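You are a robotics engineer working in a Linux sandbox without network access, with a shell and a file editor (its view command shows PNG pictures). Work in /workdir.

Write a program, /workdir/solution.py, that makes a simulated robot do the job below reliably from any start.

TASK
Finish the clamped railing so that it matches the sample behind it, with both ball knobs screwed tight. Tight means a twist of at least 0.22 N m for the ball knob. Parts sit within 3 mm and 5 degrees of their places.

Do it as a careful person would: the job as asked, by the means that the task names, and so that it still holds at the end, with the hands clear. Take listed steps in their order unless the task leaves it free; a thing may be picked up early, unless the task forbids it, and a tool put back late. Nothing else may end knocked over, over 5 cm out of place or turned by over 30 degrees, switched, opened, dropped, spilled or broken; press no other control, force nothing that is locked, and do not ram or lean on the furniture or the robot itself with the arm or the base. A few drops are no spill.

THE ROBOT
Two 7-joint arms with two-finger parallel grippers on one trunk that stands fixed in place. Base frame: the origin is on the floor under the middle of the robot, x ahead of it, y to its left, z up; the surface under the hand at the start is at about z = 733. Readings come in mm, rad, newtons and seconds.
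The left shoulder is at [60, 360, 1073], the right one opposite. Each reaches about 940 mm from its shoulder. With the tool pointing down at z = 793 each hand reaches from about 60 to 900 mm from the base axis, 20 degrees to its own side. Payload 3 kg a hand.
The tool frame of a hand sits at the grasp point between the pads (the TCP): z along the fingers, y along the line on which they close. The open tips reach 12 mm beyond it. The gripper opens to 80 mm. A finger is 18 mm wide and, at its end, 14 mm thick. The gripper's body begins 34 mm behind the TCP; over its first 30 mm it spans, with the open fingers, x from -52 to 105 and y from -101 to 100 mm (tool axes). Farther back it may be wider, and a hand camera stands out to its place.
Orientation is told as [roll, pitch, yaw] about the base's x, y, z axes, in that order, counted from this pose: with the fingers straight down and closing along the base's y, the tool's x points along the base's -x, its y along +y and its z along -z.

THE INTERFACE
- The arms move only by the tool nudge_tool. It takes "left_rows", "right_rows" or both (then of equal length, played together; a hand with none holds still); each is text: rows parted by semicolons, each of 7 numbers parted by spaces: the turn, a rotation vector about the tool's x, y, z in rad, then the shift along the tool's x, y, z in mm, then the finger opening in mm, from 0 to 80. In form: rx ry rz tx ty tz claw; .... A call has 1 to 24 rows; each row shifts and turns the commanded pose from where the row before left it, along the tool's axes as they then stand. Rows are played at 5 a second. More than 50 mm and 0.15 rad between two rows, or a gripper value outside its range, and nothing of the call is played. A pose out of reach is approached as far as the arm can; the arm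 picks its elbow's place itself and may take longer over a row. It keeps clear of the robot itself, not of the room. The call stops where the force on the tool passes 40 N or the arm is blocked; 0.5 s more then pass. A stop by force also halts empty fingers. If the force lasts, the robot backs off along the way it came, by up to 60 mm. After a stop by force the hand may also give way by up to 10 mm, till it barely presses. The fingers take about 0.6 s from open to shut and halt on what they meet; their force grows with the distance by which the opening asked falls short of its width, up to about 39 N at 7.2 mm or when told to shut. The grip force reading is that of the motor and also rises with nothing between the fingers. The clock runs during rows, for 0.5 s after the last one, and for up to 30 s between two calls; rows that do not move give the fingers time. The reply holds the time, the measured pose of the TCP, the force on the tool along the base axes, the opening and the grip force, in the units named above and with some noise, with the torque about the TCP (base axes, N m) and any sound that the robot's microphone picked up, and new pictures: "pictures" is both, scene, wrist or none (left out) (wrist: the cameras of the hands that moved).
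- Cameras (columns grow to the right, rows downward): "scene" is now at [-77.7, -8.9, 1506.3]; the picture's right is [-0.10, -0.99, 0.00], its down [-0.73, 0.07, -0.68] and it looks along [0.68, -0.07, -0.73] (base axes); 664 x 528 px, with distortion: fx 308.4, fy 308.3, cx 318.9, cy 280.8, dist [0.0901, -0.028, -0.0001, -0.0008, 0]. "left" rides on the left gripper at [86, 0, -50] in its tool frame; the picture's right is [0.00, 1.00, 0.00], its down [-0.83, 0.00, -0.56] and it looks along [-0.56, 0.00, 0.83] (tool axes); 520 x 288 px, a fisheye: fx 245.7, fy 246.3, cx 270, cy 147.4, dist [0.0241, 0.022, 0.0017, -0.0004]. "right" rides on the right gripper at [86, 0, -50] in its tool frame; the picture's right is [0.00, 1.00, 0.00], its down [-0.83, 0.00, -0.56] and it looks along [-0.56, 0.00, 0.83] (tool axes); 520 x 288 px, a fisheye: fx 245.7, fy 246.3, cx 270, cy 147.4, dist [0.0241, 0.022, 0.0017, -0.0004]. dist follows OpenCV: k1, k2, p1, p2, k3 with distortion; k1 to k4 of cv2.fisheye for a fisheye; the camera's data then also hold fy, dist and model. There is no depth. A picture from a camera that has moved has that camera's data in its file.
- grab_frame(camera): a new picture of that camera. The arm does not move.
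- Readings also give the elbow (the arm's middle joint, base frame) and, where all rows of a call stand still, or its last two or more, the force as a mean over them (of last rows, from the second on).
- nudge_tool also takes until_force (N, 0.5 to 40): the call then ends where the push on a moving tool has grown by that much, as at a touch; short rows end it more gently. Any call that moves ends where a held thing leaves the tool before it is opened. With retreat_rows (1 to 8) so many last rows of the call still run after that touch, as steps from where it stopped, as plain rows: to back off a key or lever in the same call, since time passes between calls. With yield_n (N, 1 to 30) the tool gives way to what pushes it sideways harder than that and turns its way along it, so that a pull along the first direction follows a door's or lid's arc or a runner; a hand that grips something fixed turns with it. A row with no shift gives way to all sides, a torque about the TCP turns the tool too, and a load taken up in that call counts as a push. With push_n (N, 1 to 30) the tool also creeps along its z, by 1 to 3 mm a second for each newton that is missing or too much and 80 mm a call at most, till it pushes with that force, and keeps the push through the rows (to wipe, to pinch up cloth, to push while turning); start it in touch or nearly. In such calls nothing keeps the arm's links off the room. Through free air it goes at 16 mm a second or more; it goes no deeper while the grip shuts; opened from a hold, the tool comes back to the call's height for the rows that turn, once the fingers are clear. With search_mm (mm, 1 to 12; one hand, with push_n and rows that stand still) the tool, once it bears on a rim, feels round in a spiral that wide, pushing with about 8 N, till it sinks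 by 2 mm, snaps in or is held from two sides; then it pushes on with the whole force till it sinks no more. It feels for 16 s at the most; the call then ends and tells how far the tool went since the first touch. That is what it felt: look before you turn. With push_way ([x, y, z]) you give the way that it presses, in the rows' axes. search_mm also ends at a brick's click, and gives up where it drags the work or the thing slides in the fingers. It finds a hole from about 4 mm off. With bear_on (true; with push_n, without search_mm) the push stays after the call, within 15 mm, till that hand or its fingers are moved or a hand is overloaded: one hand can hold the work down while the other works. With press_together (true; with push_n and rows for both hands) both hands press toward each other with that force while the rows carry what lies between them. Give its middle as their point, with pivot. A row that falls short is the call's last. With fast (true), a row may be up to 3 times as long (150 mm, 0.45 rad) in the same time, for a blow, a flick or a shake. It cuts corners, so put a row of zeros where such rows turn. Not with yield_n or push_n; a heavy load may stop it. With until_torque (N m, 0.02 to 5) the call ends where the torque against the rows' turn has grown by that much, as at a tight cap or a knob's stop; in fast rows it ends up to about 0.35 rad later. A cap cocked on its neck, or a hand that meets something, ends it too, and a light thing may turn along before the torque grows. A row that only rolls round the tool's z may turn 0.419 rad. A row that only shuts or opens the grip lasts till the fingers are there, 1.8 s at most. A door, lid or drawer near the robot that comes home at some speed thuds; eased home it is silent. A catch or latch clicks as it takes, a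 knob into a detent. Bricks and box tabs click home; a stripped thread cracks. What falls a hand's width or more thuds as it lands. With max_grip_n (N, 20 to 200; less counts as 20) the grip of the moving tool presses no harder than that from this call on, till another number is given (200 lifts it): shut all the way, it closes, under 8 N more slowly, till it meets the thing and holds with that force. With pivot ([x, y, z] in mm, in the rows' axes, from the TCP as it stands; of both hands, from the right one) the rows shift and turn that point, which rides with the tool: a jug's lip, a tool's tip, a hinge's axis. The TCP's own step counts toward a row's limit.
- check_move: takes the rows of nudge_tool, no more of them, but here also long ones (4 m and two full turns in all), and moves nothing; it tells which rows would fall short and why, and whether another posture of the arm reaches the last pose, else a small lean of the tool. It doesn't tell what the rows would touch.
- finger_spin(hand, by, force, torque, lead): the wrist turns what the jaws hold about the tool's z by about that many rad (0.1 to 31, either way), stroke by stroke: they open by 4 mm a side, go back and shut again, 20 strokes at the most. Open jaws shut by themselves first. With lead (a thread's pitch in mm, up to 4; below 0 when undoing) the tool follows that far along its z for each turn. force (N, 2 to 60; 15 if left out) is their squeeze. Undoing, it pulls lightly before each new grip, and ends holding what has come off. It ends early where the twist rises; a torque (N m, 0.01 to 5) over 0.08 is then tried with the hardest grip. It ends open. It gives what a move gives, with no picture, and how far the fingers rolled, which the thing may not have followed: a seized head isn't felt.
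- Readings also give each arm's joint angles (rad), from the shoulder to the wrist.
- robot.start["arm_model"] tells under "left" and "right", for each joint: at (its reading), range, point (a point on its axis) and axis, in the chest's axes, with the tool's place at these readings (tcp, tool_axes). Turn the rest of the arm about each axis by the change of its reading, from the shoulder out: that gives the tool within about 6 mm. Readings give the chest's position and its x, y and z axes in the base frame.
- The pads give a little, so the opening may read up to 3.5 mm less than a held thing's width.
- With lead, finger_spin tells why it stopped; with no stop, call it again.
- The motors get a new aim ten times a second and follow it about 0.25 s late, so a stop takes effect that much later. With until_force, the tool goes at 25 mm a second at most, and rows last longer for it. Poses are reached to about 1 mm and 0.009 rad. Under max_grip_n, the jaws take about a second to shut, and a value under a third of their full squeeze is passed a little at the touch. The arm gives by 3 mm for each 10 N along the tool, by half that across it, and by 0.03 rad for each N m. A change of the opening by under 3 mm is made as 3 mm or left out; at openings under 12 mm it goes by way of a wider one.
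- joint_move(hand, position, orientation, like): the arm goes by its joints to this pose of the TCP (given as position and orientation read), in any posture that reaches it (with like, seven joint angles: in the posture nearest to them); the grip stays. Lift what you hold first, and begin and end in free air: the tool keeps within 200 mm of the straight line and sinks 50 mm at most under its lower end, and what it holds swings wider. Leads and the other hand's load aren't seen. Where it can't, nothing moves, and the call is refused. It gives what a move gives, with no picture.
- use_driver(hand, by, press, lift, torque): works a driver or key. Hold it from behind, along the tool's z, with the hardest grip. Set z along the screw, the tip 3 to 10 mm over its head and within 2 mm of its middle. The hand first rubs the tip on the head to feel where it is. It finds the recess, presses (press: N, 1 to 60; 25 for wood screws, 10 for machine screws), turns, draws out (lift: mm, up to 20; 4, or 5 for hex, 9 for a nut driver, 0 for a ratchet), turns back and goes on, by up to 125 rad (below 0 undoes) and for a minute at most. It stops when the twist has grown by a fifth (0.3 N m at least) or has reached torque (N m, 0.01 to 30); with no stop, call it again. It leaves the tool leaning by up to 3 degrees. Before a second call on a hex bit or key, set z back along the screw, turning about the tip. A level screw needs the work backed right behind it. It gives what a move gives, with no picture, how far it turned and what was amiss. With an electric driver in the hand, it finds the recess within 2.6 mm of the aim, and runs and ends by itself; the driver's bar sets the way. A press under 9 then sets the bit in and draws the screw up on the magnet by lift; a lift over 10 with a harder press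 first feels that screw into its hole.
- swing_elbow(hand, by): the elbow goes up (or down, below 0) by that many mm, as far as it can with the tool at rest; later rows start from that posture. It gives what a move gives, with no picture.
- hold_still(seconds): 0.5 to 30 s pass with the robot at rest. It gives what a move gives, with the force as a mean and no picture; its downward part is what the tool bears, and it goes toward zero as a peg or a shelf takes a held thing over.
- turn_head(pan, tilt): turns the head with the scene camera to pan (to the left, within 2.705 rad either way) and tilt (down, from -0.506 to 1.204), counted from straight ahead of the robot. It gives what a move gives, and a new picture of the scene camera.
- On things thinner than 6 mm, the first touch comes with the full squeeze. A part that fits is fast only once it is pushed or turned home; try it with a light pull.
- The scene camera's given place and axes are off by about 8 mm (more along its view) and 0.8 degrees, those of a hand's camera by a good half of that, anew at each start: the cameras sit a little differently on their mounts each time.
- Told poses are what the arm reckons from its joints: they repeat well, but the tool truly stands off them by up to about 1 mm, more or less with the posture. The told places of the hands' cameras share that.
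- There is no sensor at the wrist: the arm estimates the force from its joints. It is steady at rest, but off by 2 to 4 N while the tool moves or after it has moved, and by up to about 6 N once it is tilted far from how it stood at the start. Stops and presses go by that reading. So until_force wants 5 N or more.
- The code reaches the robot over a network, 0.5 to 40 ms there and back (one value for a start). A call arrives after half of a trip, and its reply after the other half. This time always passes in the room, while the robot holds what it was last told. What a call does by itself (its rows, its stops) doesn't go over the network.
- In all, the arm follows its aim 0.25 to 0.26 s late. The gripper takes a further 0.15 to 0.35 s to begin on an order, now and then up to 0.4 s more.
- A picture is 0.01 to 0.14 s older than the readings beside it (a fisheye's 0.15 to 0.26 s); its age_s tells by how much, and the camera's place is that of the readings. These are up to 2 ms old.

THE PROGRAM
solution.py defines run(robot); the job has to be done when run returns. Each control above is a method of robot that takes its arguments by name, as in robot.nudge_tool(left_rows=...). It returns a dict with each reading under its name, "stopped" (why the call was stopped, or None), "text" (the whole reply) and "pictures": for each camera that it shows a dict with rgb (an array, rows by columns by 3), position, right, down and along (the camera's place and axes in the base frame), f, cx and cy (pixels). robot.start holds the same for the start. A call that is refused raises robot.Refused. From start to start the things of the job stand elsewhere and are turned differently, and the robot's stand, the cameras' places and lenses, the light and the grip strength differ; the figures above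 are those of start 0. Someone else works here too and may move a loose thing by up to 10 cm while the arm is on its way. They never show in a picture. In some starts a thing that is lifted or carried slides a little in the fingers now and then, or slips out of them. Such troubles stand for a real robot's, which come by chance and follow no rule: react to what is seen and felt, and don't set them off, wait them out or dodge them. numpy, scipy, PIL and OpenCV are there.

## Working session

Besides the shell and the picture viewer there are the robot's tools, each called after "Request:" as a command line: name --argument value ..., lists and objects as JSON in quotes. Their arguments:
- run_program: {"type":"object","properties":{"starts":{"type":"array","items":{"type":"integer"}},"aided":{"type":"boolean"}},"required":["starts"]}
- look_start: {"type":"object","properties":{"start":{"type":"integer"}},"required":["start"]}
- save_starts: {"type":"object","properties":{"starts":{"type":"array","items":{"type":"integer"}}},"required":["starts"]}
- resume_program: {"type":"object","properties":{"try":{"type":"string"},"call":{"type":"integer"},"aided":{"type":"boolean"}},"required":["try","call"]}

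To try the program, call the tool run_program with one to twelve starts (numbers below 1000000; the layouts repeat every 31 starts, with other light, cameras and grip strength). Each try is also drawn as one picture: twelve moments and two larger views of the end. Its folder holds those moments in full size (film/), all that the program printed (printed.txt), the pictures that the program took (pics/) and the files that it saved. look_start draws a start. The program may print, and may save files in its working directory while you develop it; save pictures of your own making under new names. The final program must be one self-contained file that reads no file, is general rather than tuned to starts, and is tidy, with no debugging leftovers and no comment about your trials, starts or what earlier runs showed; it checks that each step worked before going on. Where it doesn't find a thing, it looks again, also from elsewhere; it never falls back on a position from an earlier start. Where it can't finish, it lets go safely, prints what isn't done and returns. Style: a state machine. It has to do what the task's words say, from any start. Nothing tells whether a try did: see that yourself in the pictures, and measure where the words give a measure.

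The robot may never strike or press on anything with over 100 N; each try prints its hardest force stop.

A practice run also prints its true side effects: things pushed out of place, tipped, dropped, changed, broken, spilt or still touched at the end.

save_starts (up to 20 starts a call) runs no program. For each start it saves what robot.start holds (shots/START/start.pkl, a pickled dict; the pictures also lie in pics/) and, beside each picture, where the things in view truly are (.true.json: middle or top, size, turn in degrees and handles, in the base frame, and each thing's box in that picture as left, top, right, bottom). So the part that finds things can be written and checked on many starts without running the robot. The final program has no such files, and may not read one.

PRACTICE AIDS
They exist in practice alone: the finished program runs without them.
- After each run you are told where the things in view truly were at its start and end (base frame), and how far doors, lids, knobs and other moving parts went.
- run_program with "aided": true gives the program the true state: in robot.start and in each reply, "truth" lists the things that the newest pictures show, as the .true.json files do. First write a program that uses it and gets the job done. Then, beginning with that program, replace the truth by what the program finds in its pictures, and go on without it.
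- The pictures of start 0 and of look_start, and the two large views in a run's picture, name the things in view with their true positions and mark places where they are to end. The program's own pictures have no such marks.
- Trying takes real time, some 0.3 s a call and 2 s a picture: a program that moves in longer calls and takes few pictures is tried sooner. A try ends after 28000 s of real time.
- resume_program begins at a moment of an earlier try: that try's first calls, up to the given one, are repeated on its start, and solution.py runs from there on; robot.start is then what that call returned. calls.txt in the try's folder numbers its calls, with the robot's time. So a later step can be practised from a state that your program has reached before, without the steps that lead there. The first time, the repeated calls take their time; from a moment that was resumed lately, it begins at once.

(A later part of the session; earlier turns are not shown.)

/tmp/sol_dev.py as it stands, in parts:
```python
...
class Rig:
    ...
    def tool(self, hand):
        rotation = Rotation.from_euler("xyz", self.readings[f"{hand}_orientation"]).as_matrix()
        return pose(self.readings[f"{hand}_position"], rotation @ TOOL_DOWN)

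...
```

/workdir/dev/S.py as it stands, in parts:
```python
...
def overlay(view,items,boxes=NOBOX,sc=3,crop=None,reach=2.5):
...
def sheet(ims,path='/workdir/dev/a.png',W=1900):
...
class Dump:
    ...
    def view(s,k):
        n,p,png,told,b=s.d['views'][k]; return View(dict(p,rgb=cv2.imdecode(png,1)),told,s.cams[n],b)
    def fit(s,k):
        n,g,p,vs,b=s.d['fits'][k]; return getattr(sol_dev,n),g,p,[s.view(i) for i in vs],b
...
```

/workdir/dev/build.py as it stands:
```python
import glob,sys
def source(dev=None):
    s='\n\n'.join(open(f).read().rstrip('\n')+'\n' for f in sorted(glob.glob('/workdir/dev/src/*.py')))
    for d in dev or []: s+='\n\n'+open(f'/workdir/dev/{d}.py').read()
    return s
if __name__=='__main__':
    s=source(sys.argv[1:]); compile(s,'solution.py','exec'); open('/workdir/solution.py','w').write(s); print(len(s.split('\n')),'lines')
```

Request:
run_program --starts '[0,3,4,12,13,16,19,20,24,28,5,26]' --aided true

```text
start 0: the program ran to its end; ended at 1165 s after 335 calls; force stops 0; side effects: none; picture: runs/019_start0/film.png
truly, at the start (base frame, mm): brown vase baluster middle [463.0, -63.0, 749.0], turned -34.0 degrees; teal bobbin baluster middle [660.0, -410.0, 828.0], turned -90.0 degrees; brown vase baluster middle [792.0, 26.0, 749.0], turned -166.0 degrees; teal bobbin baluster middle [730.0, -410.0, 828.0], turned -90.0 degrees; brown vase baluster middle [820.0, 231.0, 749.0], turned 36.0 degrees; top rail middle [555.0, -91.0, 746.0], turned -84.0 degrees; ball knob middle [497.0, -349.0, 757.0], turned -84.0 degrees; ball knob middle [645.0, -516.0, 757.0], turned -97.0 degrees
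truly, at the end (base frame, mm): brown vase baluster middle [690.0, 11.0, 844.0], turned 99.0 degrees; teal bobbin baluster middle [690.0, -44.0, 844.0], turned -41.0 degrees; brown vase baluster middle [690.0, -212.0, 844.0], turned -49.0 degrees; teal bobbin baluster middle [690.0, -155.0, 844.0], turned -48.0 degrees; brown vase baluster middle [690.0, -100.0, 844.0], turned 31.0 degrees; top rail middle [690.0, -99.0, 932.0], turned -90.0 degrees; ball knob middle [690.0, 78.0, 969.0], turned -74.0 degrees; ball knob middle [690.0, -278.0, 969.0], turned -77.0 degrees
The railing is finished and both ball knobs are tight.

start 3: the program ran to its end; ended at 1091 s after 318 calls; force stops 0; side effects: none; picture: runs/019_start3/film.png
truly, at the start (base frame, mm): brown vase baluster middle [695.0, -42.0, 749.0], turned 178.0 degrees; teal bobbin baluster middle [710.0, -460.0, 828.0], turned -90.0 degrees; brown vase baluster middle [871.0, 199.0, 749.0], turned -97.0 degrees; teal bobbin baluster middle [780.0, -460.0, 828.0], turned -90.0 degrees; brown vase baluster middle [635.0, 227.0, 749.0], turned 121.0 degrees; top rail middle [564.0, -154.0, 746.0], turned 77.0 degrees; ball knob middle [571.0, -432.0, 757.0], turned -98.0 degrees; ball knob middle [479.0, -417.0, 757.0], turned -75.0 degrees
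truly, at the end (base frame, mm): brown vase baluster middle [740.0, -262.0, 844.0], turned 22.0 degrees; teal bobbin baluster middle [740.0, -207.0, 844.0], turned -41.0 degrees; brown vase baluster middle [740.0, -151.0, 844.0], turned 170.0 degrees; teal bobbin baluster middle [740.0, -94.0, 844.0], turned -32.0 degrees; brown vase baluster middle [740.0, -39.0, 844.0], turned 130.0 degrees; top rail middle [741.0, -150.0, 932.0], turned 90.0 degrees; ball knob middle [740.0, -328.0, 969.0], turned -105.0 degrees; ball knob middle [740.0, 28.0, 969.0], turned 102.0 degrees
The railing is finished and both ball knobs are tight.

start 4: the program ran to its end; ended at 1313 s after 432 calls; force stops 0; side effects: none; picture: runs/019_start4/film.png
truly, at the start (base frame, mm): brown vase baluster middle [523.0, 227.0, 749.0], turned 82.0 degrees; teal bobbin baluster middle [660.0, -310.0, 828.0], turned -90.0 degrees; brown vase baluster middle [735.0, -25.0, 749.0], turned -177.0 degrees; teal bobbin baluster middle [730.0, -310.0, 828.0], turned -90.0 degrees; brown vase baluster middle [418.0, 82.0, 749.0], turned 142.0 degrees; top rail middle [578.0, -30.0, 746.0], turned -89.0 degrees; ball knob middle [467.0, -188.0, 757.0], turned -71.0 degrees; ball knob middle [508.0, -294.0, 757.0], turned -133.0 degrees
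truly, at the end (base frame, mm): brown vase baluster middle [690.0, -1.0, 844.0], turned 38.0 degrees; teal bobbin baluster middle [690.0, 56.0, 844.0], turned -45.0 degrees; brown vase baluster middle [690.0, 112.0, 844.0], turned -159.0 degrees; teal bobbin baluster middle [690.0, -56.0, 844.0], turned -48.0 degrees; brown vase baluster middle [690.0, -112.0, 844.0], turned -139.0 degrees; top rail middle [689.0, 0.0, 932.0], turned -90.0 degrees; ball knob middle [690.0, -178.0, 969.0], turned -82.0 degrees; ball knob middle [690.0, 178.0, 969.0], turned 35.0 degrees
Setback: the brown baluster did not follow the fingertips.
Setback: the teal baluster does not sit in its place.
The railing is finished and both ball knobs are tight.

start 12: the program ran to its end; ended at 1749 s after 635 calls; force stops 0; side effects: none; picture: runs/019_start12/film.png
truly, at the start (base frame, mm): brown vase baluster middle [611.0, 202.0, 749.0], turned 49.0 degrees; teal bobbin baluster middle [710.0, -360.0, 828.0], turned -90.0 degrees; brown vase baluster middle [795.0, 56.0, 749.0], turned -172.0 degrees; teal bobbin baluster middle [780.0, -360.0, 828.0], turned -90.0 degrees; brown vase baluster middle [674.0, 318.0, 749.0], turned -69.0 degrees; top rail middle [634.0, -59.0, 746.0], turned -90.0 degrees; ball knob middle [571.0, -305.0, 757.0], turned -115.0 degrees; ball knob middle [713.0, -440.0, 757.0], turned -105.0 degrees
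truly, at the end (base frame, mm): brown vase baluster middle [740.0, 62.0, 844.0], turned 124.0 degrees; teal bobbin baluster middle [741.0, -106.0, 844.0], turned -47.0 degrees; brown vase baluster middle [740.0, -162.0, 844.0], turned 26.0 degrees; teal bobbin baluster middle [740.0, 5.0, 844.0], turned -45.0 degrees; brown vase baluster middle [740.0, -50.0, 844.0], turned 92.0 degrees; top rail middle [740.0, -49.0, 932.0], turned -90.0 degrees; ball knob middle [740.0, 128.0, 969.0], turned -84.0 degrees; ball knob middle [740.0, -228.0, 969.0], turned -83.0 degrees
Setback: the brown baluster, or a thing beside it, is no longer where it was.
Setback: the brown baluster, or a thing beside it, is no longer where it was.
Setback: the brown baluster did not follow the fingertips.
Setback: the brown baluster did not follow the fingertips.
Setback: the brown baluster did not follow the fingertips.
Setback: the brown baluster did not follow the fingertips.
Setback: the brown baluster did not stay where it was laid.
Setback: the ball knob, or a thing beside it, is no longer where it was.
The railing is finished and both ball knobs are tight.

start 13: the program ran to its end; ended at 1171 s after 375 calls; force stops 0; side effects: none; picture: runs/019_start13/film.png
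truly, at the start (base frame, mm): brown vase baluster middle [645.0, -76.0, 749.0], turned 176.0 degrees; teal bobbin baluster middle [660.0, -360.0, 828.0], turned -90.0 degrees; brown vase baluster middle [586.0, 5.0, 760.0], turned 117.0 degrees; teal bobbin baluster middle [730.0, -360.0, 828.0], turned -90.0 degrees; brown vase baluster middle [829.0, 71.0, 749.0], turned -76.0 degrees; top rail middle [532.0, -81.0, 746.0], turned -90.0 degrees; ball knob middle [602.0, -305.0, 757.0], turned -113.0 degrees; ball knob middle [681.0, -458.0, 757.0], turned -68.0 degrees
truly, at the end (base frame, mm): brown vase baluster middle [690.0, 61.0, 844.0], turned 13.0 degrees; teal bobbin baluster middle [690.0, 5.0, 844.0], turned -43.0 degrees; brown vase baluster middle [690.0, -50.0, 844.0], turned 152.0 degrees; teal bobbin baluster middle [690.0, -106.0, 844.0], turned -47.0 degrees; brown vase baluster middle [690.0, -162.0, 844.0], turned 0.0 degrees; top rail middle [690.0, -50.0, 932.0], turned -90.0 degrees; ball knob middle [690.0, -228.0, 969.0], turned -106.0 degrees; ball knob middle [690.0, 128.0, 969.0], turned -22.0 degrees
The railing is finished and both ball knobs are tight.

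start 16: the program ran to its end; ended at 1345 s after 503 calls; force stops 0; side effects: none; picture: runs/019_start16/film.png
truly, at the start (base frame, mm): brown vase baluster middle [740.0, 79.0, 749.0], turned 177.0 degrees; teal bobbin baluster middle [760.0, -310.0, 828.0], turned -90.0 degrees; brown vase baluster middle [915.0, 368.0, 749.0], turned -125.0 degrees; teal bobbin baluster middle [830.0, -310.0, 828.0], turned -90.0 degrees; brown vase baluster middle [699.0, 247.0, 749.0], turned -73.0 degrees; top rail middle [675.0, 0.0, 746.0], turned -90.0 degrees; ball knob middle [590.0, -185.0, 757.0], turned -124.0 degrees; ball knob middle [569.0, -352.0, 757.0], turned -73.0 degrees
truly, at the end (base frame, mm): brown vase baluster middle [790.0, -112.0, 844.0], turned -29.0 degrees; teal bobbin baluster middle [790.0, -56.0, 844.0], turned -49.0 degrees; brown vase baluster middle [790.0, 0.0, 844.0], turned 65.0 degrees; teal bobbin baluster middle [790.0, 55.0, 844.0], turned -97.0 degrees; brown vase baluster middle [790.0, 111.0, 844.0], turned 141.0 degrees; top rail middle [791.0, 0.0, 932.0], turned 90.0 degrees; ball knob middle [790.0, 178.0, 969.0], turned -110.0 degrees; ball knob middle [790.0, -178.0, 969.0], turned -68.0 degrees
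Setback: the brown baluster does not go into its place.
Setback: there is no place for the brown baluster.
Setback: there is no place for the brown baluster.
The railing is finished and both ball knobs are tight.

start 19: the program ran to its end; ended at 1886 s after 639 calls; force stops 0; side effects: none; picture: runs/019_start19/film.png
truly, at the start (base frame, mm): brown vase baluster middle [596.0, 156.0, 749.0], turned -90.0 degrees; teal bobbin baluster middle [660.0, -510.0, 828.0], turned -90.0 degrees; brown vase baluster middle [754.0, 170.0, 749.0], turned -112.0 degrees; teal bobbin baluster middle [730.0, -510.0, 828.0], turned -90.0 degrees; brown vase baluster middle [796.0, 26.0, 749.0], turned -127.0 degrees; top rail middle [511.0, -123.0, 746.0], turned 65.0 degrees; ball knob middle [552.0, -367.0, 757.0], turned -6.0 degrees; ball knob middle [506.0, -434.0, 757.0], turned -146.0 degrees
truly, at the end (base frame, mm): brown vase baluster middle [690.0, -88.0, 844.0], turned -87.0 degrees; teal bobbin baluster middle [690.0, -257.0, 844.0], turned -31.0 degrees; brown vase baluster middle [690.0, -201.0, 844.0], turned 96.0 degrees; teal bobbin baluster middle [690.0, -144.0, 844.0], turned -28.0 degrees; brown vase baluster middle [689.0, -312.0, 844.0], turned -75.0 degrees; top rail middle [690.0, -199.0, 932.0], turned 90.0 degrees; ball knob middle [690.0, -22.0, 969.0], turned 6.0 degrees; ball knob middle [690.0, -378.0, 969.0], turned -157.0 degrees
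Setback: the brown baluster did not follow the fingertips.
Setback: the brown baluster did not follow the fingertips.
Setback: the brown baluster did not follow the fingertips.
Setback: the ball knob, or a thing beside it, is no longer where it was.
The railing is finished and both ball knobs are tight.

start 20: the program ran to its end; ended at 1376 s after 453 calls; force stops 0; side effects: none; picture: runs/019_start20/film.png
truly, at the start (base frame, mm): brown vase baluster middle [811.0, -13.0, 749.0], turned -168.0 degrees; teal bobbin baluster middle [710.0, -460.0, 828.0], turned -90.0 degrees; brown vase baluster middle [727.0, 109.0, 749.0], turned 95.0 degrees; teal bobbin baluster middle [780.0, -460.0, 828.0], turned -90.0 degrees; brown vase baluster middle [734.0, 255.0, 749.0], turned -78.0 degrees; top rail middle [613.0, -137.0, 746.0], turned -101.0 degrees; ball knob middle [505.0, -327.0, 757.0], turned -77.0 degrees; ball knob middle [584.0, -427.0, 757.0], turned -71.0 degrees
truly, at the end (base frame, mm): brown vase baluster middle [740.0, -262.0, 844.0], turned 22.0 degrees; teal bobbin baluster middle [740.0, -94.0, 844.0], turned -35.0 degrees; brown vase baluster middle [740.0, -38.0, 844.0], turned 120.0 degrees; teal bobbin baluster middle [740.0, -206.0, 844.0], turned -32.0 degrees; brown vase baluster middle [740.0, -150.0, 844.0], turned 108.0 degrees; top rail middle [740.0, -150.0, 932.0], turned -90.0 degrees; ball knob middle [740.0, -328.0, 969.0], turned -85.0 degrees; ball knob middle [740.0, 28.0, 969.0], turned 121.0 degrees
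Setback: the brown baluster did not follow the fingertips.
Setback: the brown baluster did not follow the fingertips.
Setback: the brown baluster did not follow the fingertips.
Setback: the brown baluster did not follow the fingertips.
The railing is finished and both ball knobs are tight.

start 24: the program ran to its end; ended at 1266 s after 420 calls; force stops 0; side effects: none; picture: runs/019_start24/film.png
truly, at the start (base frame, mm): brown vase baluster middle [799.0, -102.0, 749.0], turned 102.0 degrees; teal bobbin baluster middle [710.0, -660.0, 828.0], turned -90.0 degrees; brown vase baluster middle [570.0, -9.0, 749.0], turned -46.0 degrees; teal bobbin baluster middle [780.0, -660.0, 828.0], turned -90.0 degrees; brown vase baluster middle [805.0, -265.0, 749.0], turned -175.0 degrees; top rail middle [625.0, -326.0, 746.0], turned 79.0 degrees; ball knob middle [549.0, -609.0, 757.0], turned -93.0 degrees; ball knob middle [623.0, -746.0, 757.0], turned 24.0 degrees
truly, at the end (base frame, mm): brown vase baluster middle [739.0, -462.0, 844.0], turned 27.0 degrees; teal bobbin baluster middle [740.0, -406.0, 844.0], turned -111.0 degrees; brown vase baluster middle [740.0, -350.0, 844.0], turned -147.0 degrees; teal bobbin baluster middle [740.0, -294.0, 844.0], turned -21.0 degrees; brown vase baluster middle [740.0, -238.0, 844.0], turned -102.0 degrees; top rail middle [740.0, -349.0, 932.0], turned -90.0 degrees; ball knob middle [740.0, -528.0, 969.0], turned -82.0 degrees; ball knob middle [740.0, -172.0, 969.0], turned 55.0 degrees
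Setback: the right hand did not get there: stopped in row 9 (right hand): the held thing left the tool; the commanded pose is now the measured one.
Setback: the brown baluster did not come up: stopped in row 4 (right hand): the held thing left the tool; the commanded pose is now the measured one.
The railing is finished and both ball knobs are tight.

start 28: the program ran to its end; ended at 1115 s after 470 calls; force stops 0; side effects: none; picture: runs/019_start28/film.png
truly, at the start (base frame, mm): brown vase baluster middle [614.0, 404.0, 749.0], turned 63.0 degrees; teal bobbin baluster middle [660.0, -310.0, 828.0], turned -90.0 degrees; brown vase baluster middle [839.0, 292.0, 749.0], turned -4.0 degrees; teal bobbin baluster middle [730.0, -310.0, 828.0], turned -90.0 degrees; brown vase baluster middle [640.0, 4.0, 749.0], turned -180.0 degrees; top rail middle [566.0, 61.0, 746.0], turned -90.0 degrees; ball knob middle [572.0, -275.0, 757.0], turned -82.0 degrees; ball knob middle [488.0, -270.0, 757.0], turned -106.0 degrees
truly, at the end (base frame, mm): brown vase baluster middle [690.0, 111.0, 844.0], turned 140.0 degrees; teal bobbin baluster middle [690.0, 56.0, 844.0], turned -51.0 degrees; brown vase baluster middle [690.0, 0.0, 844.0], turned 86.0 degrees; teal bobbin baluster middle [690.0, -56.0, 844.0], turned -52.0 degrees; brown vase baluster middle [690.0, -112.0, 844.0], turned -148.0 degrees; top rail middle [690.0, 0.0, 932.0], turned -90.0 degrees; ball knob middle [690.0, -178.0, 969.0], turned -88.0 degrees; ball knob middle [605.0, -129.0, 752.0], turned -51.0 degrees
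Setback: the left hand did not get there: stopped in row 15 (left hand): the held thing left the tool; the commanded pose is now the measured one.
Setback: the ball knob did not come up: stopped in row 7 (left hand): the held thing left the tool; the commanded pose is now the measured one.
Setback: the ball knob has left the fingers.
Not done: a ball knob is not in its place.

start 5: the program ran to its end; ended at 1791 s after 711 calls; force stops 0; side effects: none; picture: runs/019_start5/film.png
truly, at the start (base frame, mm): brown vase baluster middle [682.0, -89.0, 760.0], turned -23.0 degrees; teal bobbin baluster middle [760.0, -360.0, 828.0], turned -90.0 degrees; brown vase baluster middle [774.0, 359.0, 749.0], turned -102.0 degrees; teal bobbin baluster middle [830.0, -360.0, 828.0], turned -90.0 degrees; brown vase baluster middle [624.0, 261.0, 749.0], turned -139.0 degrees; top rail middle [634.0, -42.0, 746.0], turned -92.0 degrees; ball knob middle [557.0, -203.0, 757.0], turned 75.0 degrees; ball knob middle [582.0, -339.0, 757.0], turned -63.0 degrees
truly, at the end (base frame, mm): brown vase baluster middle [790.0, -162.0, 844.0], turned 109.0 degrees; teal bobbin baluster middle [790.0, -106.0, 844.0], turned -41.0 degrees; brown vase baluster middle [790.0, -50.0, 844.0], turned 45.0 degrees; teal bobbin baluster middle [790.0, 6.0, 844.0], turned 113.0 degrees; brown vase baluster middle [790.0, 61.0, 844.0], turned 118.0 degrees; top rail middle [791.0, -51.0, 932.0], turned -90.0 degrees; ball knob middle [790.0, -228.0, 969.0], turned 57.0 degrees; ball knob middle [790.0, 128.0, 969.0], turned 105.0 degrees
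Setback: the brown baluster did not come up: stopped in row 5 (left hand): the held thing left the tool; the commanded pose is now the measured one.
Setback: the brown baluster does not go into its place.
Setback: the right hand did not get there: stopped in row 6 (right hand): the held thing left the tool; the commanded pose is now the measured one.
Setback: the teal baluster did not follow the fingertips.
Setback: the teal baluster did not follow the fingertips.
Setback: the teal baluster did not follow the fingertips.
Setback: the teal baluster did not come up: stopped in row 9 (right hand): the held thing left the tool; the commanded pose is now the measured one.
Setback: the top rail did not come up: stopped in row 6 (right hand): the held thing left the tool; the commanded pose is now the measured one.
Setback: the top rail has left the fingers.
Setback: the ball knob, or a thing beside it, is no longer where it was.
The railing is finished and both ball knobs are tight.

start 26: the program ran to its end; ended at 1733 s after 608 calls; force stops 0; side effects: none; picture: runs/019_start26/film.png
truly, at the start (base frame, mm): brown vase baluster middle [829.0, 329.0, 749.0], turned -120.0 degrees; teal bobbin baluster middle [660.0, -310.0, 828.0], turned -90.0 degrees; brown vase baluster middle [572.0, 81.0, 760.0], turned -24.0 degrees; teal bobbin baluster middle [730.0, -310.0, 828.0], turned -90.0 degrees; brown vase baluster middle [802.0, 91.0, 749.0], turned 173.0 degrees; top rail middle [526.0, -3.0, 746.0], turned -79.0 degrees; ball knob middle [572.0, -250.0, 757.0], turned -102.0 degrees; ball knob middle [655.0, -373.0, 757.0], turned -89.0 degrees
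truly, at the end (base frame, mm): brown vase baluster middle [689.0, 111.0, 844.0], turned 172.0 degrees; teal bobbin baluster middle [690.0, -57.0, 844.0], turned -53.0 degrees; brown vase baluster middle [689.0, 0.0, 844.0], turned 99.0 degrees; teal bobbin baluster middle [690.0, 56.0, 844.0], turned -141.0 degrees; brown vase baluster middle [689.0, -112.0, 844.0], turned 96.0 degrees; top rail middle [690.0, 0.0, 932.0], turned -90.0 degrees; ball knob middle [690.0, -178.0, 969.0], turned -98.0 degrees; ball knob middle [690.0, 178.0, 969.0], turned 35.0 degrees
Setback: the brown baluster did not come up: stopped in row 5 (right hand): the held thing left the tool; the commanded pose is now the measured one.
Setback: the brown baluster did not come up: stopped in row 4 (right hand): the held thing left the tool; the commanded pose is now the measured one.
Setback: there is no place for the brown baluster.
Setback: there is no place for the brown baluster.
Setback: there is no place for the brown baluster.
Setback: the brown baluster did not come up: stopped in row 9 (right hand): the held thing left the tool; the commanded pose is now the measured one.
Setback: the right hand did not get there: stopped in row 17 (right hand): the held thing left the tool; the commanded pose is now the measured one.
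Setback: the ball knob, or a thing beside it, is no longer where it was.
The railing is finished and both ball knobs are tight.
```

```bash
cd /workdir; for s in 3 4 12; do echo "== $s"; grep -A12 SHOVE runs/019_start$s/log.txt | grep -v "CHOOSE\|PICK\|^--" | grep "SHOVE\|glide\|refit\|SETBACK\|nudge" | sed 's/stopped in row//; s/the force on the tool.*got//' | cut -c1-150 | head -48; done
```

```text
== 3
[79s c40] SHOVE brown baluster [694.8 -42.7 747.2] r(-31,0,t-2)o0s0.4  [-23.9 -16.3   0. ]
[104s c42]       fit#1 refit VASE [20] sup 0.91 n 110 err 0.6 moved [1.3 1.  0. ] 1.9
[107s c44]       fit#2 refit VASE [20, 21] sup 0.90 n 188 err 0.4 moved [-0.2 -0.  -0.3] 0.6
[110s c46]       glide [700.2 -71.9 782.1] at [700.5 -71.8 782.1] F [0.4 0.2 3.9]
[113s c47]     nudge_tool right {'until_force': 8} ->  8 (right hand):  [701.8 -72.1 778.9] F [ 0.5 -1.5  1.2] w 0.0   
[113s c47]       glide [700.2 -71.9 770.1] at [701.8 -72.1 778.9] F [ 0.5 -1.5  1.2]
[115s c48]       glide [677.9 -88.4 778.9] at [677.6 -87.8 779.1] F [1.8 2.3 4.1]
[117s c49]       glide [677.9 -88.4 786.9] at [677.1 -88.8 786.3] F [0.6 0.9 1.8]
[120s c50]       glide [677.8 -88.4 871.9] at [676.9 -88.1 871.2] F [-0.9 -1.6  0.7]
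[120s c51]       fit#3 refit VASE [22] sup 0.94 n 139 err 0.6 moved [-1.2  8.5 -0.2] 10.9
[133s c56]       fit#4 refit VASE [24] sup 0.78 n 102 err 0.6 moved [-1.5 -1.  -0.2] 1.9
== 4
[140s c62] SHOVE brown baluster [736.1 -25.3 748.5] r(-31,0,t-2)o0s1.4  [20.  1.  0.]
[155s c64]       fit#4 refit VASE [26] sup 0.72 n 73 err 0.6 moved [ 1.2 -1.7  0.4] 2.3
[159s c66]       fit#5 refit VASE [26, 27] sup 0.85 n 155 err 0.4 moved [-0.4  0.2  0.7] 1.1
[162s c68]       glide [733.5 -56.9 784.7] at [733.7 -57.4 784.8] F [ 1.5 -0.4 -0.8]
[164s c69]     nudge_tool right {'until_force': 8} ->  9 (right hand):  [735.  -56.6 779.3] F [ 1.5 -0.2 -0.8] w 0.0   
[164s c69]       glide [733.5 -56.9 772.7] at [735.  -56.6 779.3] F [ 1.5 -0.2 -0.8]
[166s c70]       glide [755.  -55.6 779.3] at [755.3 -55.2 779.1] F [-0.8 -0.9 -1.7]
[168s c71]       glide [755.  -55.6 787.3] at [754.9 -55.3 787.2] F [-0.1 -0.9 -3.6]
[171s c72]       glide [755.  -55.6 872.3] at [755.5 -56.1 871.8] F [ 0.2 -0.9 -1.4]
[171s c73]       fit#6 refit VASE [28] sup 0.74 n 108 err 0.5 moved [-5.6 -0.1 -0.1] 6.2
[176s c75] SHOVE brown baluster [741.3 -26.5 749.5] r(-31,0,t-2)o0s1.9  [20.   1.2  0. ]
[192s c77]       fit#7 refit VASE [30] sup 0.69 n 94 err 0.5 moved [-0.1  0.4 -0.1] 0.5
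[195s c79]       fit#8 refit VASE [30, 31] sup 0.78 n 180 err 0.3 moved [ 0.  -0.1  0.3] 0.4
[199s c81]       glide [738.2 -56.2 784.9] at [739.  -56.7 783.9] F [ 0.6 -1.  -0.3]
[201s c82]     nudge_tool right {'until_force': 8} ->  9 (right hand):  [740.5 -56.8 779.2] F [-0.5 -1.1  0. ] w 0.0   
[201s c82]       glide [738.2 -56.2 772.9] at [740.5 -56.8 779.2] F [-0.5 -1.1  0. ]
[203s c83]       glide [760.5 -55.6 779.2] at [760.5 -55.5 779.3] F [ 2.1 -1.2 -1.6]
[204s c84]       glide [760.5 -55.6 787.2] at [760.4 -55.3 787.1] F [ 2.2 -1.  -3.1]
[207s c85]       glide [760.5 -55.6 872.2] at [759.9 -55.7 871.7] F [ 2.  -0.2 -3.6]
[207s c86]       fit#9 refit VASE [32] sup 0.83 n 121 err 0.5 moved [-5.1 -0.5  0. ] 6.2
[213s c88] SHOVE brown baluster [746.2 -26.  749.7] r(-31,0,t-2)o0s1.9  [23.   1.7  0. ]
[228s c90]       fit#10 refit VASE [34] sup 0.78 n 116 err 0.6 moved [ 0.6  0.3 -0.1] 0.8
[232s c92]       fit#11 refit VASE [34, 35] sup 0.84 n 243 err 0.3 moved [ 0.1 -0.1 -0.1] 0.7
[235s c94]       glide [743.4 -56.  784.7] at [743.1 -56.7 784. ] F [ 0.5 -0.6 -3.1]
[238s c95]     nudge_tool right {'until_force': 8} ->  9 (right hand):  [743.4 -56.6 779.2] F [ 1.8 -0.8 -1.7] w 0.0   
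[238s c95]       glide [743.4 -56.  772.7] at [743.4 -56.6 779.2] F [ 1.8 -0.8 -1.7]
[240s c96]       glide [766.4 -54.9 779.2] at [765.6 -55.  779.4] F [ 0.6 -0.8 -2.9]
[241s c97]       glide [766.4 -54.9 787.2] at [765.7 -54.8 787.2] F [-0.4 -1.  -4.5]
[244s c98]       glide [766.4 -54.9 872.2] at [766.1 -55.5 871.3] F [ 1.3 -1.1 -4.6]
[244s c99]       fit#12 refit VASE [36] sup 0.84 n 123 err 0.5 moved [-11.9  -1.    0.1] 12.2
[251s c102] SHOVE brown baluster [746.5 -25.9 749.7] r(-31,0,t-0)o0s1.8  [27.9  2.   0. ]
[266s c105]       fit#13 refit VASE [38] sup 0.67 n 98 err 0.6 moved [ 0.1  0.5 -0.1] 0.6
[270s c107]       fit#14 refit VASE [38, 39] sup 0.67 n 152 err 0.5 moved [ 0.   0.7 -0.3] 0.8
[273s c109]       glide [741.8 -54.9 784.6] at [742.2 -55.6 785.7] F [ 0.9 -1.3 -1.1]
[276s c110]     nudge_tool right {'until_force': 8} ->  10 (right hand):  [743.6 -55.1 779.2] F [ 1.2  0.4 -1.2] w 0.0   
[276s c110]       glide [741.8 -54.9 772.6] at [743.6 -55.1 779.2] F [ 1.2  0.4 -1.2]
[278s c111]       glide [771.5 -53.1 779.2] at [771.4 -53.4 778.8] F [-0.3 -1.1 -1.3]
[280s c112]       glide [771.5 -53.1 787.2] at [771.6 -52.9 786.9] F [ 0.4 -0.5 -5. ]
[282s c113]       glide [771.5 -53.1 872.2] at [771.4 -52.6 871.8] F [ 0.3  0.3 -3.5]
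[282s c114]       fit#15 refit VASE [40] sup 0.54 n 76 err 0.6 moved [-13.7  -1.3   0.1] 14.0
[282s c114] SETBACK the brown baluster did not follow the fingertips
[324s c134] SHOVE brown baluster [746.  -25.3 748.7] l(-31,-14,t-2)o0s1.8  [22.6  1.6  0. ]
[348s c137]       fit#16 refit VASE [49] sup 0.81 n 76 err 0.8 moved [ 0.7  1.9 -0.2] 2.4
[352s c139]       fit#17 refit VASE [49, 50] sup 0.72 n 158 err 0.4 moved [ 0.4 -0.8 -1.3] 1.7
[355s c141]       glide [747.9 -58.  784.4] at [748.1 -57.7 784.6] F [0.6 0.5 2.4]
[357s c142]     nudge_tool left {'until_force': 8} ->  7 (left hand):  [748.  -57.9 780.8] F [-1.7 -0.2  2.5] w 0.0   
[357s c142]       glide [747.9 -58.  772.4] at [748.  -57.9 780.8] F [-1.7 -0.2  2.5]
[359s c143]       glide [770.6 -56.3 780.8] at [770.4 -56.1 780.3] F [-0.2 -1.2  2.4]
== 12
[141s c61] SHOVE brown baluster [795.3  56.5 748. ] r(-31,29,t1)o0s0.9  [ 13.2 -89.   -0. ]
[163s c63]       fit#4 refit VASE [26] sup 0.60 n 69 err 0.7 moved [ 1.3 -0.4 -0.1] 1.5
[167s c65]       fit#5 refit VASE [26, 27] sup 0.46 n 95 err 0.6 moved [-0.8 -0.4  0. ] 1.9
[167s c65] SETBACK the brown baluster, or a thing beside it, is no longer where it was
[206s c86] SHOVE brown baluster [795.1  56.1 748.7] r(-31,29,t1)o0s0.9  [ 13.6 -89.   -0. ]
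[233s c88]       fit#6 refit VASE [36] sup 0.63 n 69 err 0.7 moved [ 1.2 -0.6 -0.1] 1.5
[237s c90]       fit#7 refit VASE [36, 37] sup 0.53 n 112 err 0.6 moved [-0.6  0.2 -0.1] 0.9
[237s c90] SETBACK the brown baluster, or a thing beside it, is no longer where it was
[280s c112] SHOVE brown baluster [794.7  55.8 748.9] r(-31,29,t1)o0s1.0  [ 13.2 -89.   -0. ]
[307s c115]       fit#8 refit VASE [46] sup 0.57 n 64 err 0.7 moved [ 0.6  0.1 -0.1] 0.6
[311s c117]       fit#9 refit VASE [46, 47] sup 0.59 n 119 err 0.7 moved [-0.2 -0.3 -0.1] 0.5
[314s c119]       glide [799.7  28.5 786.7] at [799.6  29.1 786.8] F [ 0.   0.4 -1.3]
[316s c120]     nudge_tool right {'until_force': 8} ->  9 (right hand):  [800.5  28.7 782. ] F [ 1.2 -0.6  0.3] w 0.0   
[316s c120]       glide [799.7  28.5 774.7] at [800.5  28.7 782. ] F [ 1.2 -0.6  0.3]
[322s c122]       glide [813.7 -60.3 782. ] at [813.9 -61.  782. ] F [ 0.1  1.5 -1.5]
[324s c123]       glide [813.7 -60.3 790. ] at [813.4 -60.5 790.3] F [ 0.6  1.3 -2.1]
[327s c124]       glide [813.7 -60.3 875. ] at [813.4 -60.9 875.3] F [ 2.5 -0.4 -2.1]
[327s c125]       fit#10 refit VASE [48] sup 0.12 n 14 err 0.9 moved [1.2 7.  0. ] 9.1
[327s c125] SETBACK the brown baluster did not follow the fingertips
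[372s c148] SHOVE brown baluster [794.9  56.  748.3] r(-31,-29,t-1)o0s0.4  [ 13.4 -89.   -0. ]
[399s c150]       fit#11 refit VASE [57] sup 0.69 n 79 err 0.9 moved [ 0.6  1.5 -0.4] 2.5
[402s c152]       fit#12 refit VASE [57, 58] sup 0.66 n 158 err 0.4 moved [ 0.2 -0.4 -0.1] 1.2
[405s c154]       glide [800.4  29.9 785.9] at [799.5  30.2 786.1] F [ 0.8 -0.7 -0.2]
[407s c155]     nudge_tool right {'until_force': 8} ->  8 (right hand):  [801.3  30.3 781.6] F [ 1.3  0.1 -0.2] w 0.0   
[407s c155]       glide [800.4  29.9 773.9] at [801.3  30.3 781.6] F [ 1.3  0.1 -0.2]
[413s c157]       glide [814.7 -58.7 781.6] at [814.5 -59.2 781.7] F [ 0.3 -0.1 -2.2]
[415s c158]       glide [814.7 -58.7 789.6] at [814.5 -59.1 789.4] F [ 0.3  0.3 -2.4]
[418s c159]       glide [814.7 -58.7 874.6] at [814.  -59.2 874.3] F [ 0.4  0.1 -0.8]
[418s c160]       fit#13 refit VASE [59] sup 0.11 n 14 err 2.1 moved [-2.6 21.8  0. ] 22.3
[418s c160] SETBACK the brown baluster did not follow the fingertips
[455s c180] SHOVE brown baluster [794.8  55.7 748.8] r(-31,29,t1)o0s0.2  [ 13.  -89.1  -0. ]
[485s c183]       fit#14 refit VASE [68] sup 0.57 n 65 err 0.7 moved [ 0.9  0.  -0.1] 1.0
[488s c185]       fit#15 refit VASE [68, 69] sup 0.58 n 123 err 0.6 moved [-0.1  0.1 -0.3] 0.8
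[492s c187]       glide [800.2  28.7 786.4] at [799.5  29.5 786.4] F [-0.1 -0.5 -0.9]
[494s c188]     nudge_tool right {'until_force': 8} ->  9 (right hand):  [800.7  29.4 781.6] F [ 0.6 -0.6  0.1] w 0.0   
[494s c188]       glide [800.2  28.7 774.4] at [800.7  29.4 781.6] F [ 0.6 -0.6  0.1]
[500s c190]       glide [813.7 -59.7 781.6] at [813.5 -60.5 781.5] F [ 1.   0.6 -1.5]
[502s c191]       glide [813.7 -59.7 789.6] at [813.2 -60.4 790. ] F [ 0.8  0.4 -3.2]
[504s c192]       glide [813.7 -59.7 874.6] at [813.4 -60.7 874.3] F [ 0.4  0.2 -2. ]
[504s c193]       fit#16 refit VASE [70] sup 0.10 n 13 err 1.0 moved [4.  4.3 0. ] 17.3
[504s c193] SETBACK the brown baluster did not follow the fingertips
[542s c213] SHOVE brown baluster [795.1  56.  748.5] r(-31,-29,t-1)o0s-0.3  [ 13.1 -89.   -0. ]
[574s c215]       fit#17 refit VASE [79] sup 0.66 n 76 err 0.9 moved [ 1.5  1.  -0.4] 2.5
[577s c217]       fit#18 refit VASE [79, 80] sup 0.69 n 164 err 0.5 moved [-0.2  0.6 -1. ] 1.8
[580s c219]       glide [800.9  30.1 784.9] at [801.4  29.9 784.8] F [ 1.2 -0.3 -0.8]
[582s c220]     nudge_tool right {'until_force': 8} ->  8 (right hand):  [802.1  30.  781.6] F [ 0.7 -0.1 -1.3] w 0.0   
[582s c220]       glide [800.9  30.1 772.9] at [802.1  30.  781.6] F [ 0.7 -0.1 -1.3]
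[588s c222]       glide [815.2 -59.  781.6] at [814.6 -60.  781.5] F [-0.2 -0.3 -1.3]
```

```bash
cd /workdir/dev; export OMP_NUM_THREADS=1 OPENBLAS_NUM_THREADS=1; cat > t19.py <<'E'
from S import *
# usage: t19.py scale run:fit[g] ...
ims=[]; Ds={}
for a in sys.argv[2:]:
    r,ks=a.split(':'); D=Dump(r)
    for k in ks.split(','):
        if k[0]=='v': ims.append(overlay(D.view(int(k[1:])),[],sc=float(sys.argv[1]))); continue
        sh,g,p,vs,b=D.fit(int(k.rstrip('gl')))
        for v in (vs[-1:] if 'l' in k else vs):
            im=overlay(v,[(sh,g if 'g' in k else p)],b,sc=float(sys.argv[1])); cv2.putText(im,f'{r} {k}',(5,18),0,.6,(255,255,0),2); ims.append(im)
sheet(ims)
E
cat > sb.sh <<'E'
# sb.sh run lines-before : context of each setback
grep -B${2:-4} SETBACK /workdir/runs/$1/log.txt | sed 's/stopped in row//; s/the force on the tool.*got/FORCE/; s/; the commanded pose is now the measured one//; s/   */ /g' | cut -c1-${3:-150}
E
grep -B3 "SETBACK the teal\|SETBACK the ball\|SETBACK the brown baluster did not stay" ../runs/019_start{4,12,19,26}/log.txt | sed 's/..\/runs\/019_start//; s/   */ /g' | cut -c1-150
```

```text
4/log.txt-[664s c294] RELEASE
4/log.txt-[670s c299] fit#44 confirm BOBBIN [96, 97] sup 0.49 n 90 err 0.7 moved [ 0.4 -0.9 0.7] 1.3
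4/log.txt-[670s c299] fit#45 frame_in FRAME [96, 97] sup 0.57 n 186 err 0.6 moved [0.3 0.2 1. ] 1.0
4/log.txt:[670s c299] SETBACK the teal baluster does not sit in its place
--
12/log.txt-[722s c276] LAY_DOWN brown baluster [806.7 -34.9 842.7] r(-71,0,t-0)o50s2.4 
12/log.txt-[726s c279] lower -> -1.6
12/log.txt-[732s c283] fit#25 refit VASE [98] sup 0.01 n 2 err 2.5 moved [ 2. 4.6 -0. ] 5.1
12/log.txt:[732s c283] SETBACK the brown baluster did not stay where it was laid
--
12/log.txt-[1196s c529] PICK ball knob [ 713.8 -439.5 760.9] r(0,90,t0)o63s2.8 seat 
12/log.txt-[1200s c531] fit#67 refit KNOB [177] sup 0.98 n 53 err 0.7 moved [ 0. -1.2 -0.2] 1.3
12/log.txt-[1203s c533] fit#68 refit KNOB [177, 178] sup 0.49 n 54 err 0.7 moved [ 0.1 -0. -0.1] 0.2
12/log.txt:[1203s c533] SETBACK the ball knob, or a thing beside it, is no longer where it was
--
19/log.txt-[1276s c553] PICK ball knob [ 505. -434. 760.7] r(0,90,t-0)o63s2.8 seat 
19/log.txt-[1280s c555] fit#88 refit KNOB [167] sup 1.00 n 53 err 0.7 moved [ 0.5 -0.5 -0.1] 0.7
19/log.txt-[1283s c557] fit#89 refit KNOB [167, 168] sup 0.51 n 54 err 0.7 moved [ 0.1 -0. -0. ] 0.1
19/log.txt:[1283s c557] SETBACK the ball knob, or a thing beside it, is no longer where it was
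--
26/log.txt-[1415s c550] PICK ball knob [ 489.6 -280.9 760. ] l(0,90,t0)o63s2.8 seat 
26/log.txt-[1422s c553] fit#65 refit KNOB [175] sup 0.96 n 51 err 0.7 moved [ 1.4 -0.4 -0.1] 1.5
26/log.txt-[1425s c555] fit#66 refit KNOB [175, 176] sup 0.47 n 50 err 0.7 moved [ 0. -0. -0.1] 0.1
26/log.txt:[1425s c555] SETBACK the ball knob, or a thing beside it, is no longer where it was
```

```bash
cd /workdir; for s in 24 28 5 26; do echo "== $s"; grep "PICK\|SETBACK\|LAY_DOWN\|FIT\|lower\|SHOVE\|GIVE" runs/019_start$s/log.txt | sed 's/stopped in row//; s/; the commanded pose is now the measured one//; s/   */ /g; s/ baluster//g' | cut -c1-120 | grep -B2 -A1 SETBACK; done
```

```text
== 24
[380s c175] lower -> -0.1
[400s c185] PICK brown [570.8 -11.2 746.9] r(0,0,t-0)o52s2.3 
[423s c196] SETBACK the right hand did not get there: 9 (right hand): the held thing left the tool
[468s c221] PICK brown [527.1 -12.5 748.2] r(71,45,t-0)o50s2.1 seat 
[489s c229] SETBACK the brown did not come up: 4 (right hand): the held thing left the tool
[533s c252] PICK brown [527.4 -15.8 748.2] r(71,45,t0)o50s1.3 seat 
== 28
[402s c187] lower -> -0.5
[412s c193] PICK brown [579.1 400.9 748.7] l(71,45,t-0)o50s2.1 seat 
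[441s c205] SETBACK the left hand did not get there: 15 (left hand): the held thing left the tool
[483s c226] PICK brown [633.8 211.9 761.4] r(71,15,t0)o40s1.1 
--
[772s c372] lower -> 8.0
[964s c386] PICK ball knob [ 488.5 -270.3 761.3] l(0,90,t-0)o63s2.8 seat 
[984s c396] SETBACK the ball knob did not come up: 7 (left hand): the held thing left the tool
[986s c398] SETBACK the ball knob has left the fingers
[1114s c470] GIVE_UP
== 5
[191s c90] lower -> 0.5
[214s c100] PICK brown [624.2 261.3 748.6] l(71,45,t-0)o50s2.1 seat 
[233s c108] SETBACK the brown did not come up: 5 (left hand): the held thing left the tool
[277s c130] PICK brown [620.2 265. 748.5] l(71,45,t-0)o50s1.3 seat 
--
[443s c230] lower -> 13.6
[449s c238] lower -> 13.2
[451s c239] SETBACK the brown does not go into its place
[467s c245] LAY_DOWN brown [789.3 -53.2 909.5] l(71,45,t-0)o50s2.4 
--
[522s c273] lower -> -0.1
[547s c284] PICK teal [ 829.9 -360.1 827.6] r(71,90,t0)o50s2.5 seat 
[568s c295] SETBACK the right hand did not get there: 6 (right hand): the held thing left the tool
[606s c315] SHOVE teal [ 706.1 -218.5 747.3] r(0,-14,t0)o0s1.7 [ 9.2 21.6 -0. ]
[637s c328] SHOVE teal [ 708.2 -218. 746.2] r(0,-14,t0)o0s1.0 [-5. 61.9 -0. ]
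[662s c339] SETBACK the teal did not follow the fingertips
[703s c361] SHOVE teal [ 707.7 -217.7 746.8] r(0,-14,t0)o0s0.2 [13.3 30.4 -0. ]
[731s c372] SETBACK the teal did not follow the fingertips
[771s c393] SHOVE teal [ 707.4 -216.1 746.9] r(0,0,t-0)o0s1.0 [ 5.4 54.4 -0. ]
[800s c404] SETBACK the teal did not follow the fingertips
[842s c427] SHOVE teal [ 707.2 -215.4 747.1] r(0,-14,t0)o0s-0.6 [13.3 30.4 -0. ]
--
[950s c478] lower -> 0.1
[967s c487] PICK teal [ 558.2 -409.2 746.5] r(71,45,t0)o50s2.3 seat 
[985s c496] SETBACK the teal did not come up: 9 (right hand): the held thing left the tool
[1025s c519] PICK teal [ 567.4 -411.9 747.1] l(71,45,t0)o50s1.9 seat 
--
[1083s c542] lower -> -0.4
[1103s c552] PICK top rail [634.6 -41.6 746. ] r(0,-10,t-0)o70s1.9 seat 
[1121s c561] SETBACK the top rail did not come up: 6 (right hand): the held thing left the tool
[1123s c563] SETBACK the top rail has left the fingers
[1163s c584] PICK top rail [638.7 -45.3 745.8] r(20,0,t-0)o70s1.9 seat 
--
[1196s c600] lower -> -0.3
[1212s c608] PICK ball knob [ 582.2 -338.3 760.7] r(0,90,t0)o63s2.8 seat 
[1220s c612] SETBACK the ball knob, or a thing beside it, is no longer where it was
[1257s c632] PICK ball knob [ 557.3 -203. 760.8] r(0,90,t0)o63s2.8 seat 
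== 26
[179s c77] lower -> -2.6
[193s c84] PICK brown [ 429.6 -199.6 748.1] r(71,45,t0)o50s2.2 seat 
[214s c94] SETBACK the brown did not come up: 5 (right hand): the held thing left the tool
[301s c135] PICK brown [ 423.5 -189.2 748.5] r(71,45,t-0)o50s1.4 seat 
--
[354s c159] lower -> -0.5
[374s c169] PICK brown [401.3 40.3 748.3] r(71,45,t0)o50s2.1 seat 
[390s c177] SETBACK the brown did not come up: 4 (right hand): the held thing left the tool
[433s c198] PICK brown [401.4 37.3 748.2] r(71,45,t0)o50s1.3 seat 
[456s c208] SETBACK there is no place for the brown
[489s c210] SETBACK there is no place for the brown
[521s c212] SETBACK there is no place for the brown
[604s c236] PICK brown [401.1 37.3 748.3] r(71,45,t0)o50s1.3 seat 
[627s c245] SETBACK the brown did not come up: 9 (right hand): the held thing left the tool
[673s c267] PICK brown [828.1 328.6 749.4] l(0,0,t-6)o52s2.2 
--
[859s c355] lower -> -0.4
[881s c365] PICK teal [ 728.7 -308.5 827.2] r(71,90,t-0)o50s2.5 seat 
[904s c376] SETBACK the right hand did not get there: 17 (right hand): the held thing left the tool
[945s c397] PICK teal [611.1 32.9 746.9] l(42,-15,t6)o26s0.9 
--
[1405s c544] lower -> -1.2
[1415s c550] PICK ball knob [ 489.6 -280.9 760. ] l(0,90,t0)o63s2.8 seat 
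[1425s c555] SETBACK the ball knob, or a thing beside it, is no longer where it was
[1465s c577] PICK ball knob [ 545.8 -267.7 760.5] l(0,90,t0)o63s1.9 seat 
```

```bash
cd /workdir; f(){ sed 's/stopped in row//; s/the force on the tool.*got/FORCE/; s/; the commanded pose is now the measured one//; s/   */ /g; s/ baluster//g; s/nudge_tool//; s/until_force/uf/' | cut -c1-135; }; echo == 16; awk '/does not go into/{print NR}' runs/019_start16/log.txt; n=$(awk '/does not go into/{print NR}' runs/019_start16/log.txt); sed -n "$((n-36)),$((n+22))p" runs/019_start16/log.txt | grep -v frame_in | f; echo == 5;  n=$(awk '/does not go into/{print NR}' runs/019_start5/log.txt); sed -n "$((n-34)),$((n+3))p" runs/019_start5/log.txt | grep -v frame_in | f
```

```text
== 16
90
[262s c120] CHOOSE
[269s c124] PICK brown [ 507.5 -155.3 748. ] r(71,45,t0)o50s2.2 seat 
[278s c127] fit#16 refit VASE [44] sup 0.95 n 139 err 0.5 moved [-0.4 0.2 -0.2] 0.6
[281s c129] fit#17 refit VASE [44, 45] sup 0.94 n 262 err 0.4 moved [ 0.1 0.1 -0.2] 0.6
[292s c135] CARRY
[300s c137] FIT brown [ 506.6 -155.1 842. ] r(71,45,t-0)o50s2.2 seat 
[315s c148]  right {'uf': 10} -> 5 (right hand): FORCE [ 796.9 -116.1 932.9] F [0.4 1.2 2.3] w 24.8 
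[315s c148] lower -> 13.0
[326s c159]  right {'uf': 10} -> 6 (right hand): FORCE [ 800.2 -119.1 932.2] F [-1.6 2.6 3. ] w 24.8 
[326s c159] lower -> 8.5
[339s c170]  right {'uf': 10} -> 7 (right hand): FORCE [ 819.4 -130.4 926.3] F [-1.4 1.7 2.2] w 24.8 
[339s c170] lower -> 8.1
[351s c181]  right {'uf': 10} -> 5 (right hand): FORCE [ 806.8 -123.9 928. ] F [-1.6 3.3 0.2] w 24.8 
[351s c181] lower -> 12.9
[363s c192]  right {'uf': 10} -> 5 (right hand): FORCE [ 801.8 -119.3 931.5] F [-1.1 1.5 2.3] w 24.8 
[363s c192] lower -> 16.4
[374s c203]  right {'uf': 10} -> 6 (right hand): FORCE [ 814.3 -131.9 926.6] F [0.4 4.4 2.1] w 24.8 
[374s c203] lower -> 11.9
[376s c204] SETBACK the brown does not go into its place
[376s c204] cpu 23
[376s c204] BACK_OFF
[383s c207] CARRY
[383s c207] SETBACK there is no place for the brown
[383s c207] BACK_OFF
[386s c209] CARRY
[386s c209] SETBACK there is no place for the brown
[386s c209] BACK_OFF
[392s c210]  right {'uf': 8} -> 11 (right hand): FORCE [ 814.1 -132.1 926.8] F [0. 1.4 1.5] w 24.8 
[399s c213] SURVEY
[436s c231] CHOOSE
[436s c232] PICK brown [ 868.1 -119. 763.3] r(-71,-45,t12)o50s0.0 
[452s c235] fit#36 refit VASE [93] sup 0.92 n 120 err 0.6 moved [-1.1 -0. 0. ] 1.2
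[456s c237] fit#37 refit VASE [93, 94] sup 0.90 n 218 err 0.5 moved [-0.3 0. 0.2] 0.4
[467s c243] CARRY
[476s c245] LAY_DOWN brown [ 869.9 -114.8 858.1] r(-71,-45,t-0)o50s2.3 
[480s c248] lower -> -2.1
[486s c252] fit#38 refit VASE [97] sup 0.93 n 138 err 0.5 moved [-2. -0.8 -0.3] 3.4
[486s c252] CHOOSE
[493s c255] PICK brown [ 648.4 -360.8 748.4] r(71,45,t0)o50s2.2 seat 
[499s c257] fit#39 refit VASE [99] sup 0.94 n 135 err 0.5 moved [ 0.6 -0.1 -0.6] 1.3
[503s c259] fit#40 refit VASE [99, 100] sup 0.93 n 257 err 0.4 moved [-0.4 0.2 -0.4] 0.8
== 5
[349s c163] fit#20 refit VASE [58, 59] sup 0.81 n 165 err 0.5 moved [-0.9 -0.8 0.5] 1.7
[359s c169] CARRY
[362s c170] LAY_DOWN brown [774. 358.4 843.1] l(-31,0,t0)o57s2.4 
[366s c173] lower -> -1.9
[372s c177] fit#21 refit VASE [62] sup 0.90 n 95 err 0.7 moved [-1.1 -1.3 -0.1] 1.9
[372s c177] CHOOSE
[376s c179] PICK brown [678.6 348.6 748.6] l(71,45,t0)o50s2.1 seat 
[385s c182] fit#22 refit VASE [64] sup 0.90 n 128 err 0.5 moved [ 0.4 0.2 -0.6] 1.0
[389s c184] fit#23 refit VASE [64, 65] sup 0.91 n 254 err 0.4 moved [ 0.1 0. -0.6] 1.0
[400s c190] CARRY
[409s c192] FIT brown [679.2 348.4 841.9] l(71,45,t-0)o50s2.3 seat 
[421s c201]  left {'uf': 10} -> 6 (left hand): FORCE [789.8 -51.2 934.6] F [ 0.3 0.3 -1.2] w 24.9 
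[421s c201] lower -> 13.1
[426s c206]  left {'uf': 10} -> 6 (left hand): FORCE [789.4 -50.6 934.5] F [ 1.7 0.1 -2.1] w 24.9 
[426s c206] lower -> 12.8
[431s c214]  left {'uf': 10} -> 6 (left hand): FORCE [793.1 -50.9 934.5] F [ 2.8 -0.4 -0.5] w 24.9 
[431s c214] lower -> 12.8
[437s c222]  left {'uf': 10} -> 6 (left hand): FORCE [785.8 -50.5 934.6] F [ 1.3 -0.6 -1.9] w 24.9 
[437s c222] lower -> 13.3
[443s c230]  left {'uf': 10} -> 6 (left hand): FORCE [789.1 -46. 934.5] F [ 1.3 -0.2 -1.8] w 24.9 
[443s c230] lower -> 13.6
[449s c238]  left {'uf': 10} -> 6 (left hand): FORCE [789.1 -51.8 934. ] F [ 1.7 0.1 -1.5] w 24.9 
[449s c238] lower -> 13.2
[451s c239] SETBACK the brown does not go into its place
[451s c239] BACK_OFF
[460s c243] CARRY
[467s c245] LAY_DOWN brown [789.3 -53.2 909.5] l(71,45,t-0)o50s2.4 
```

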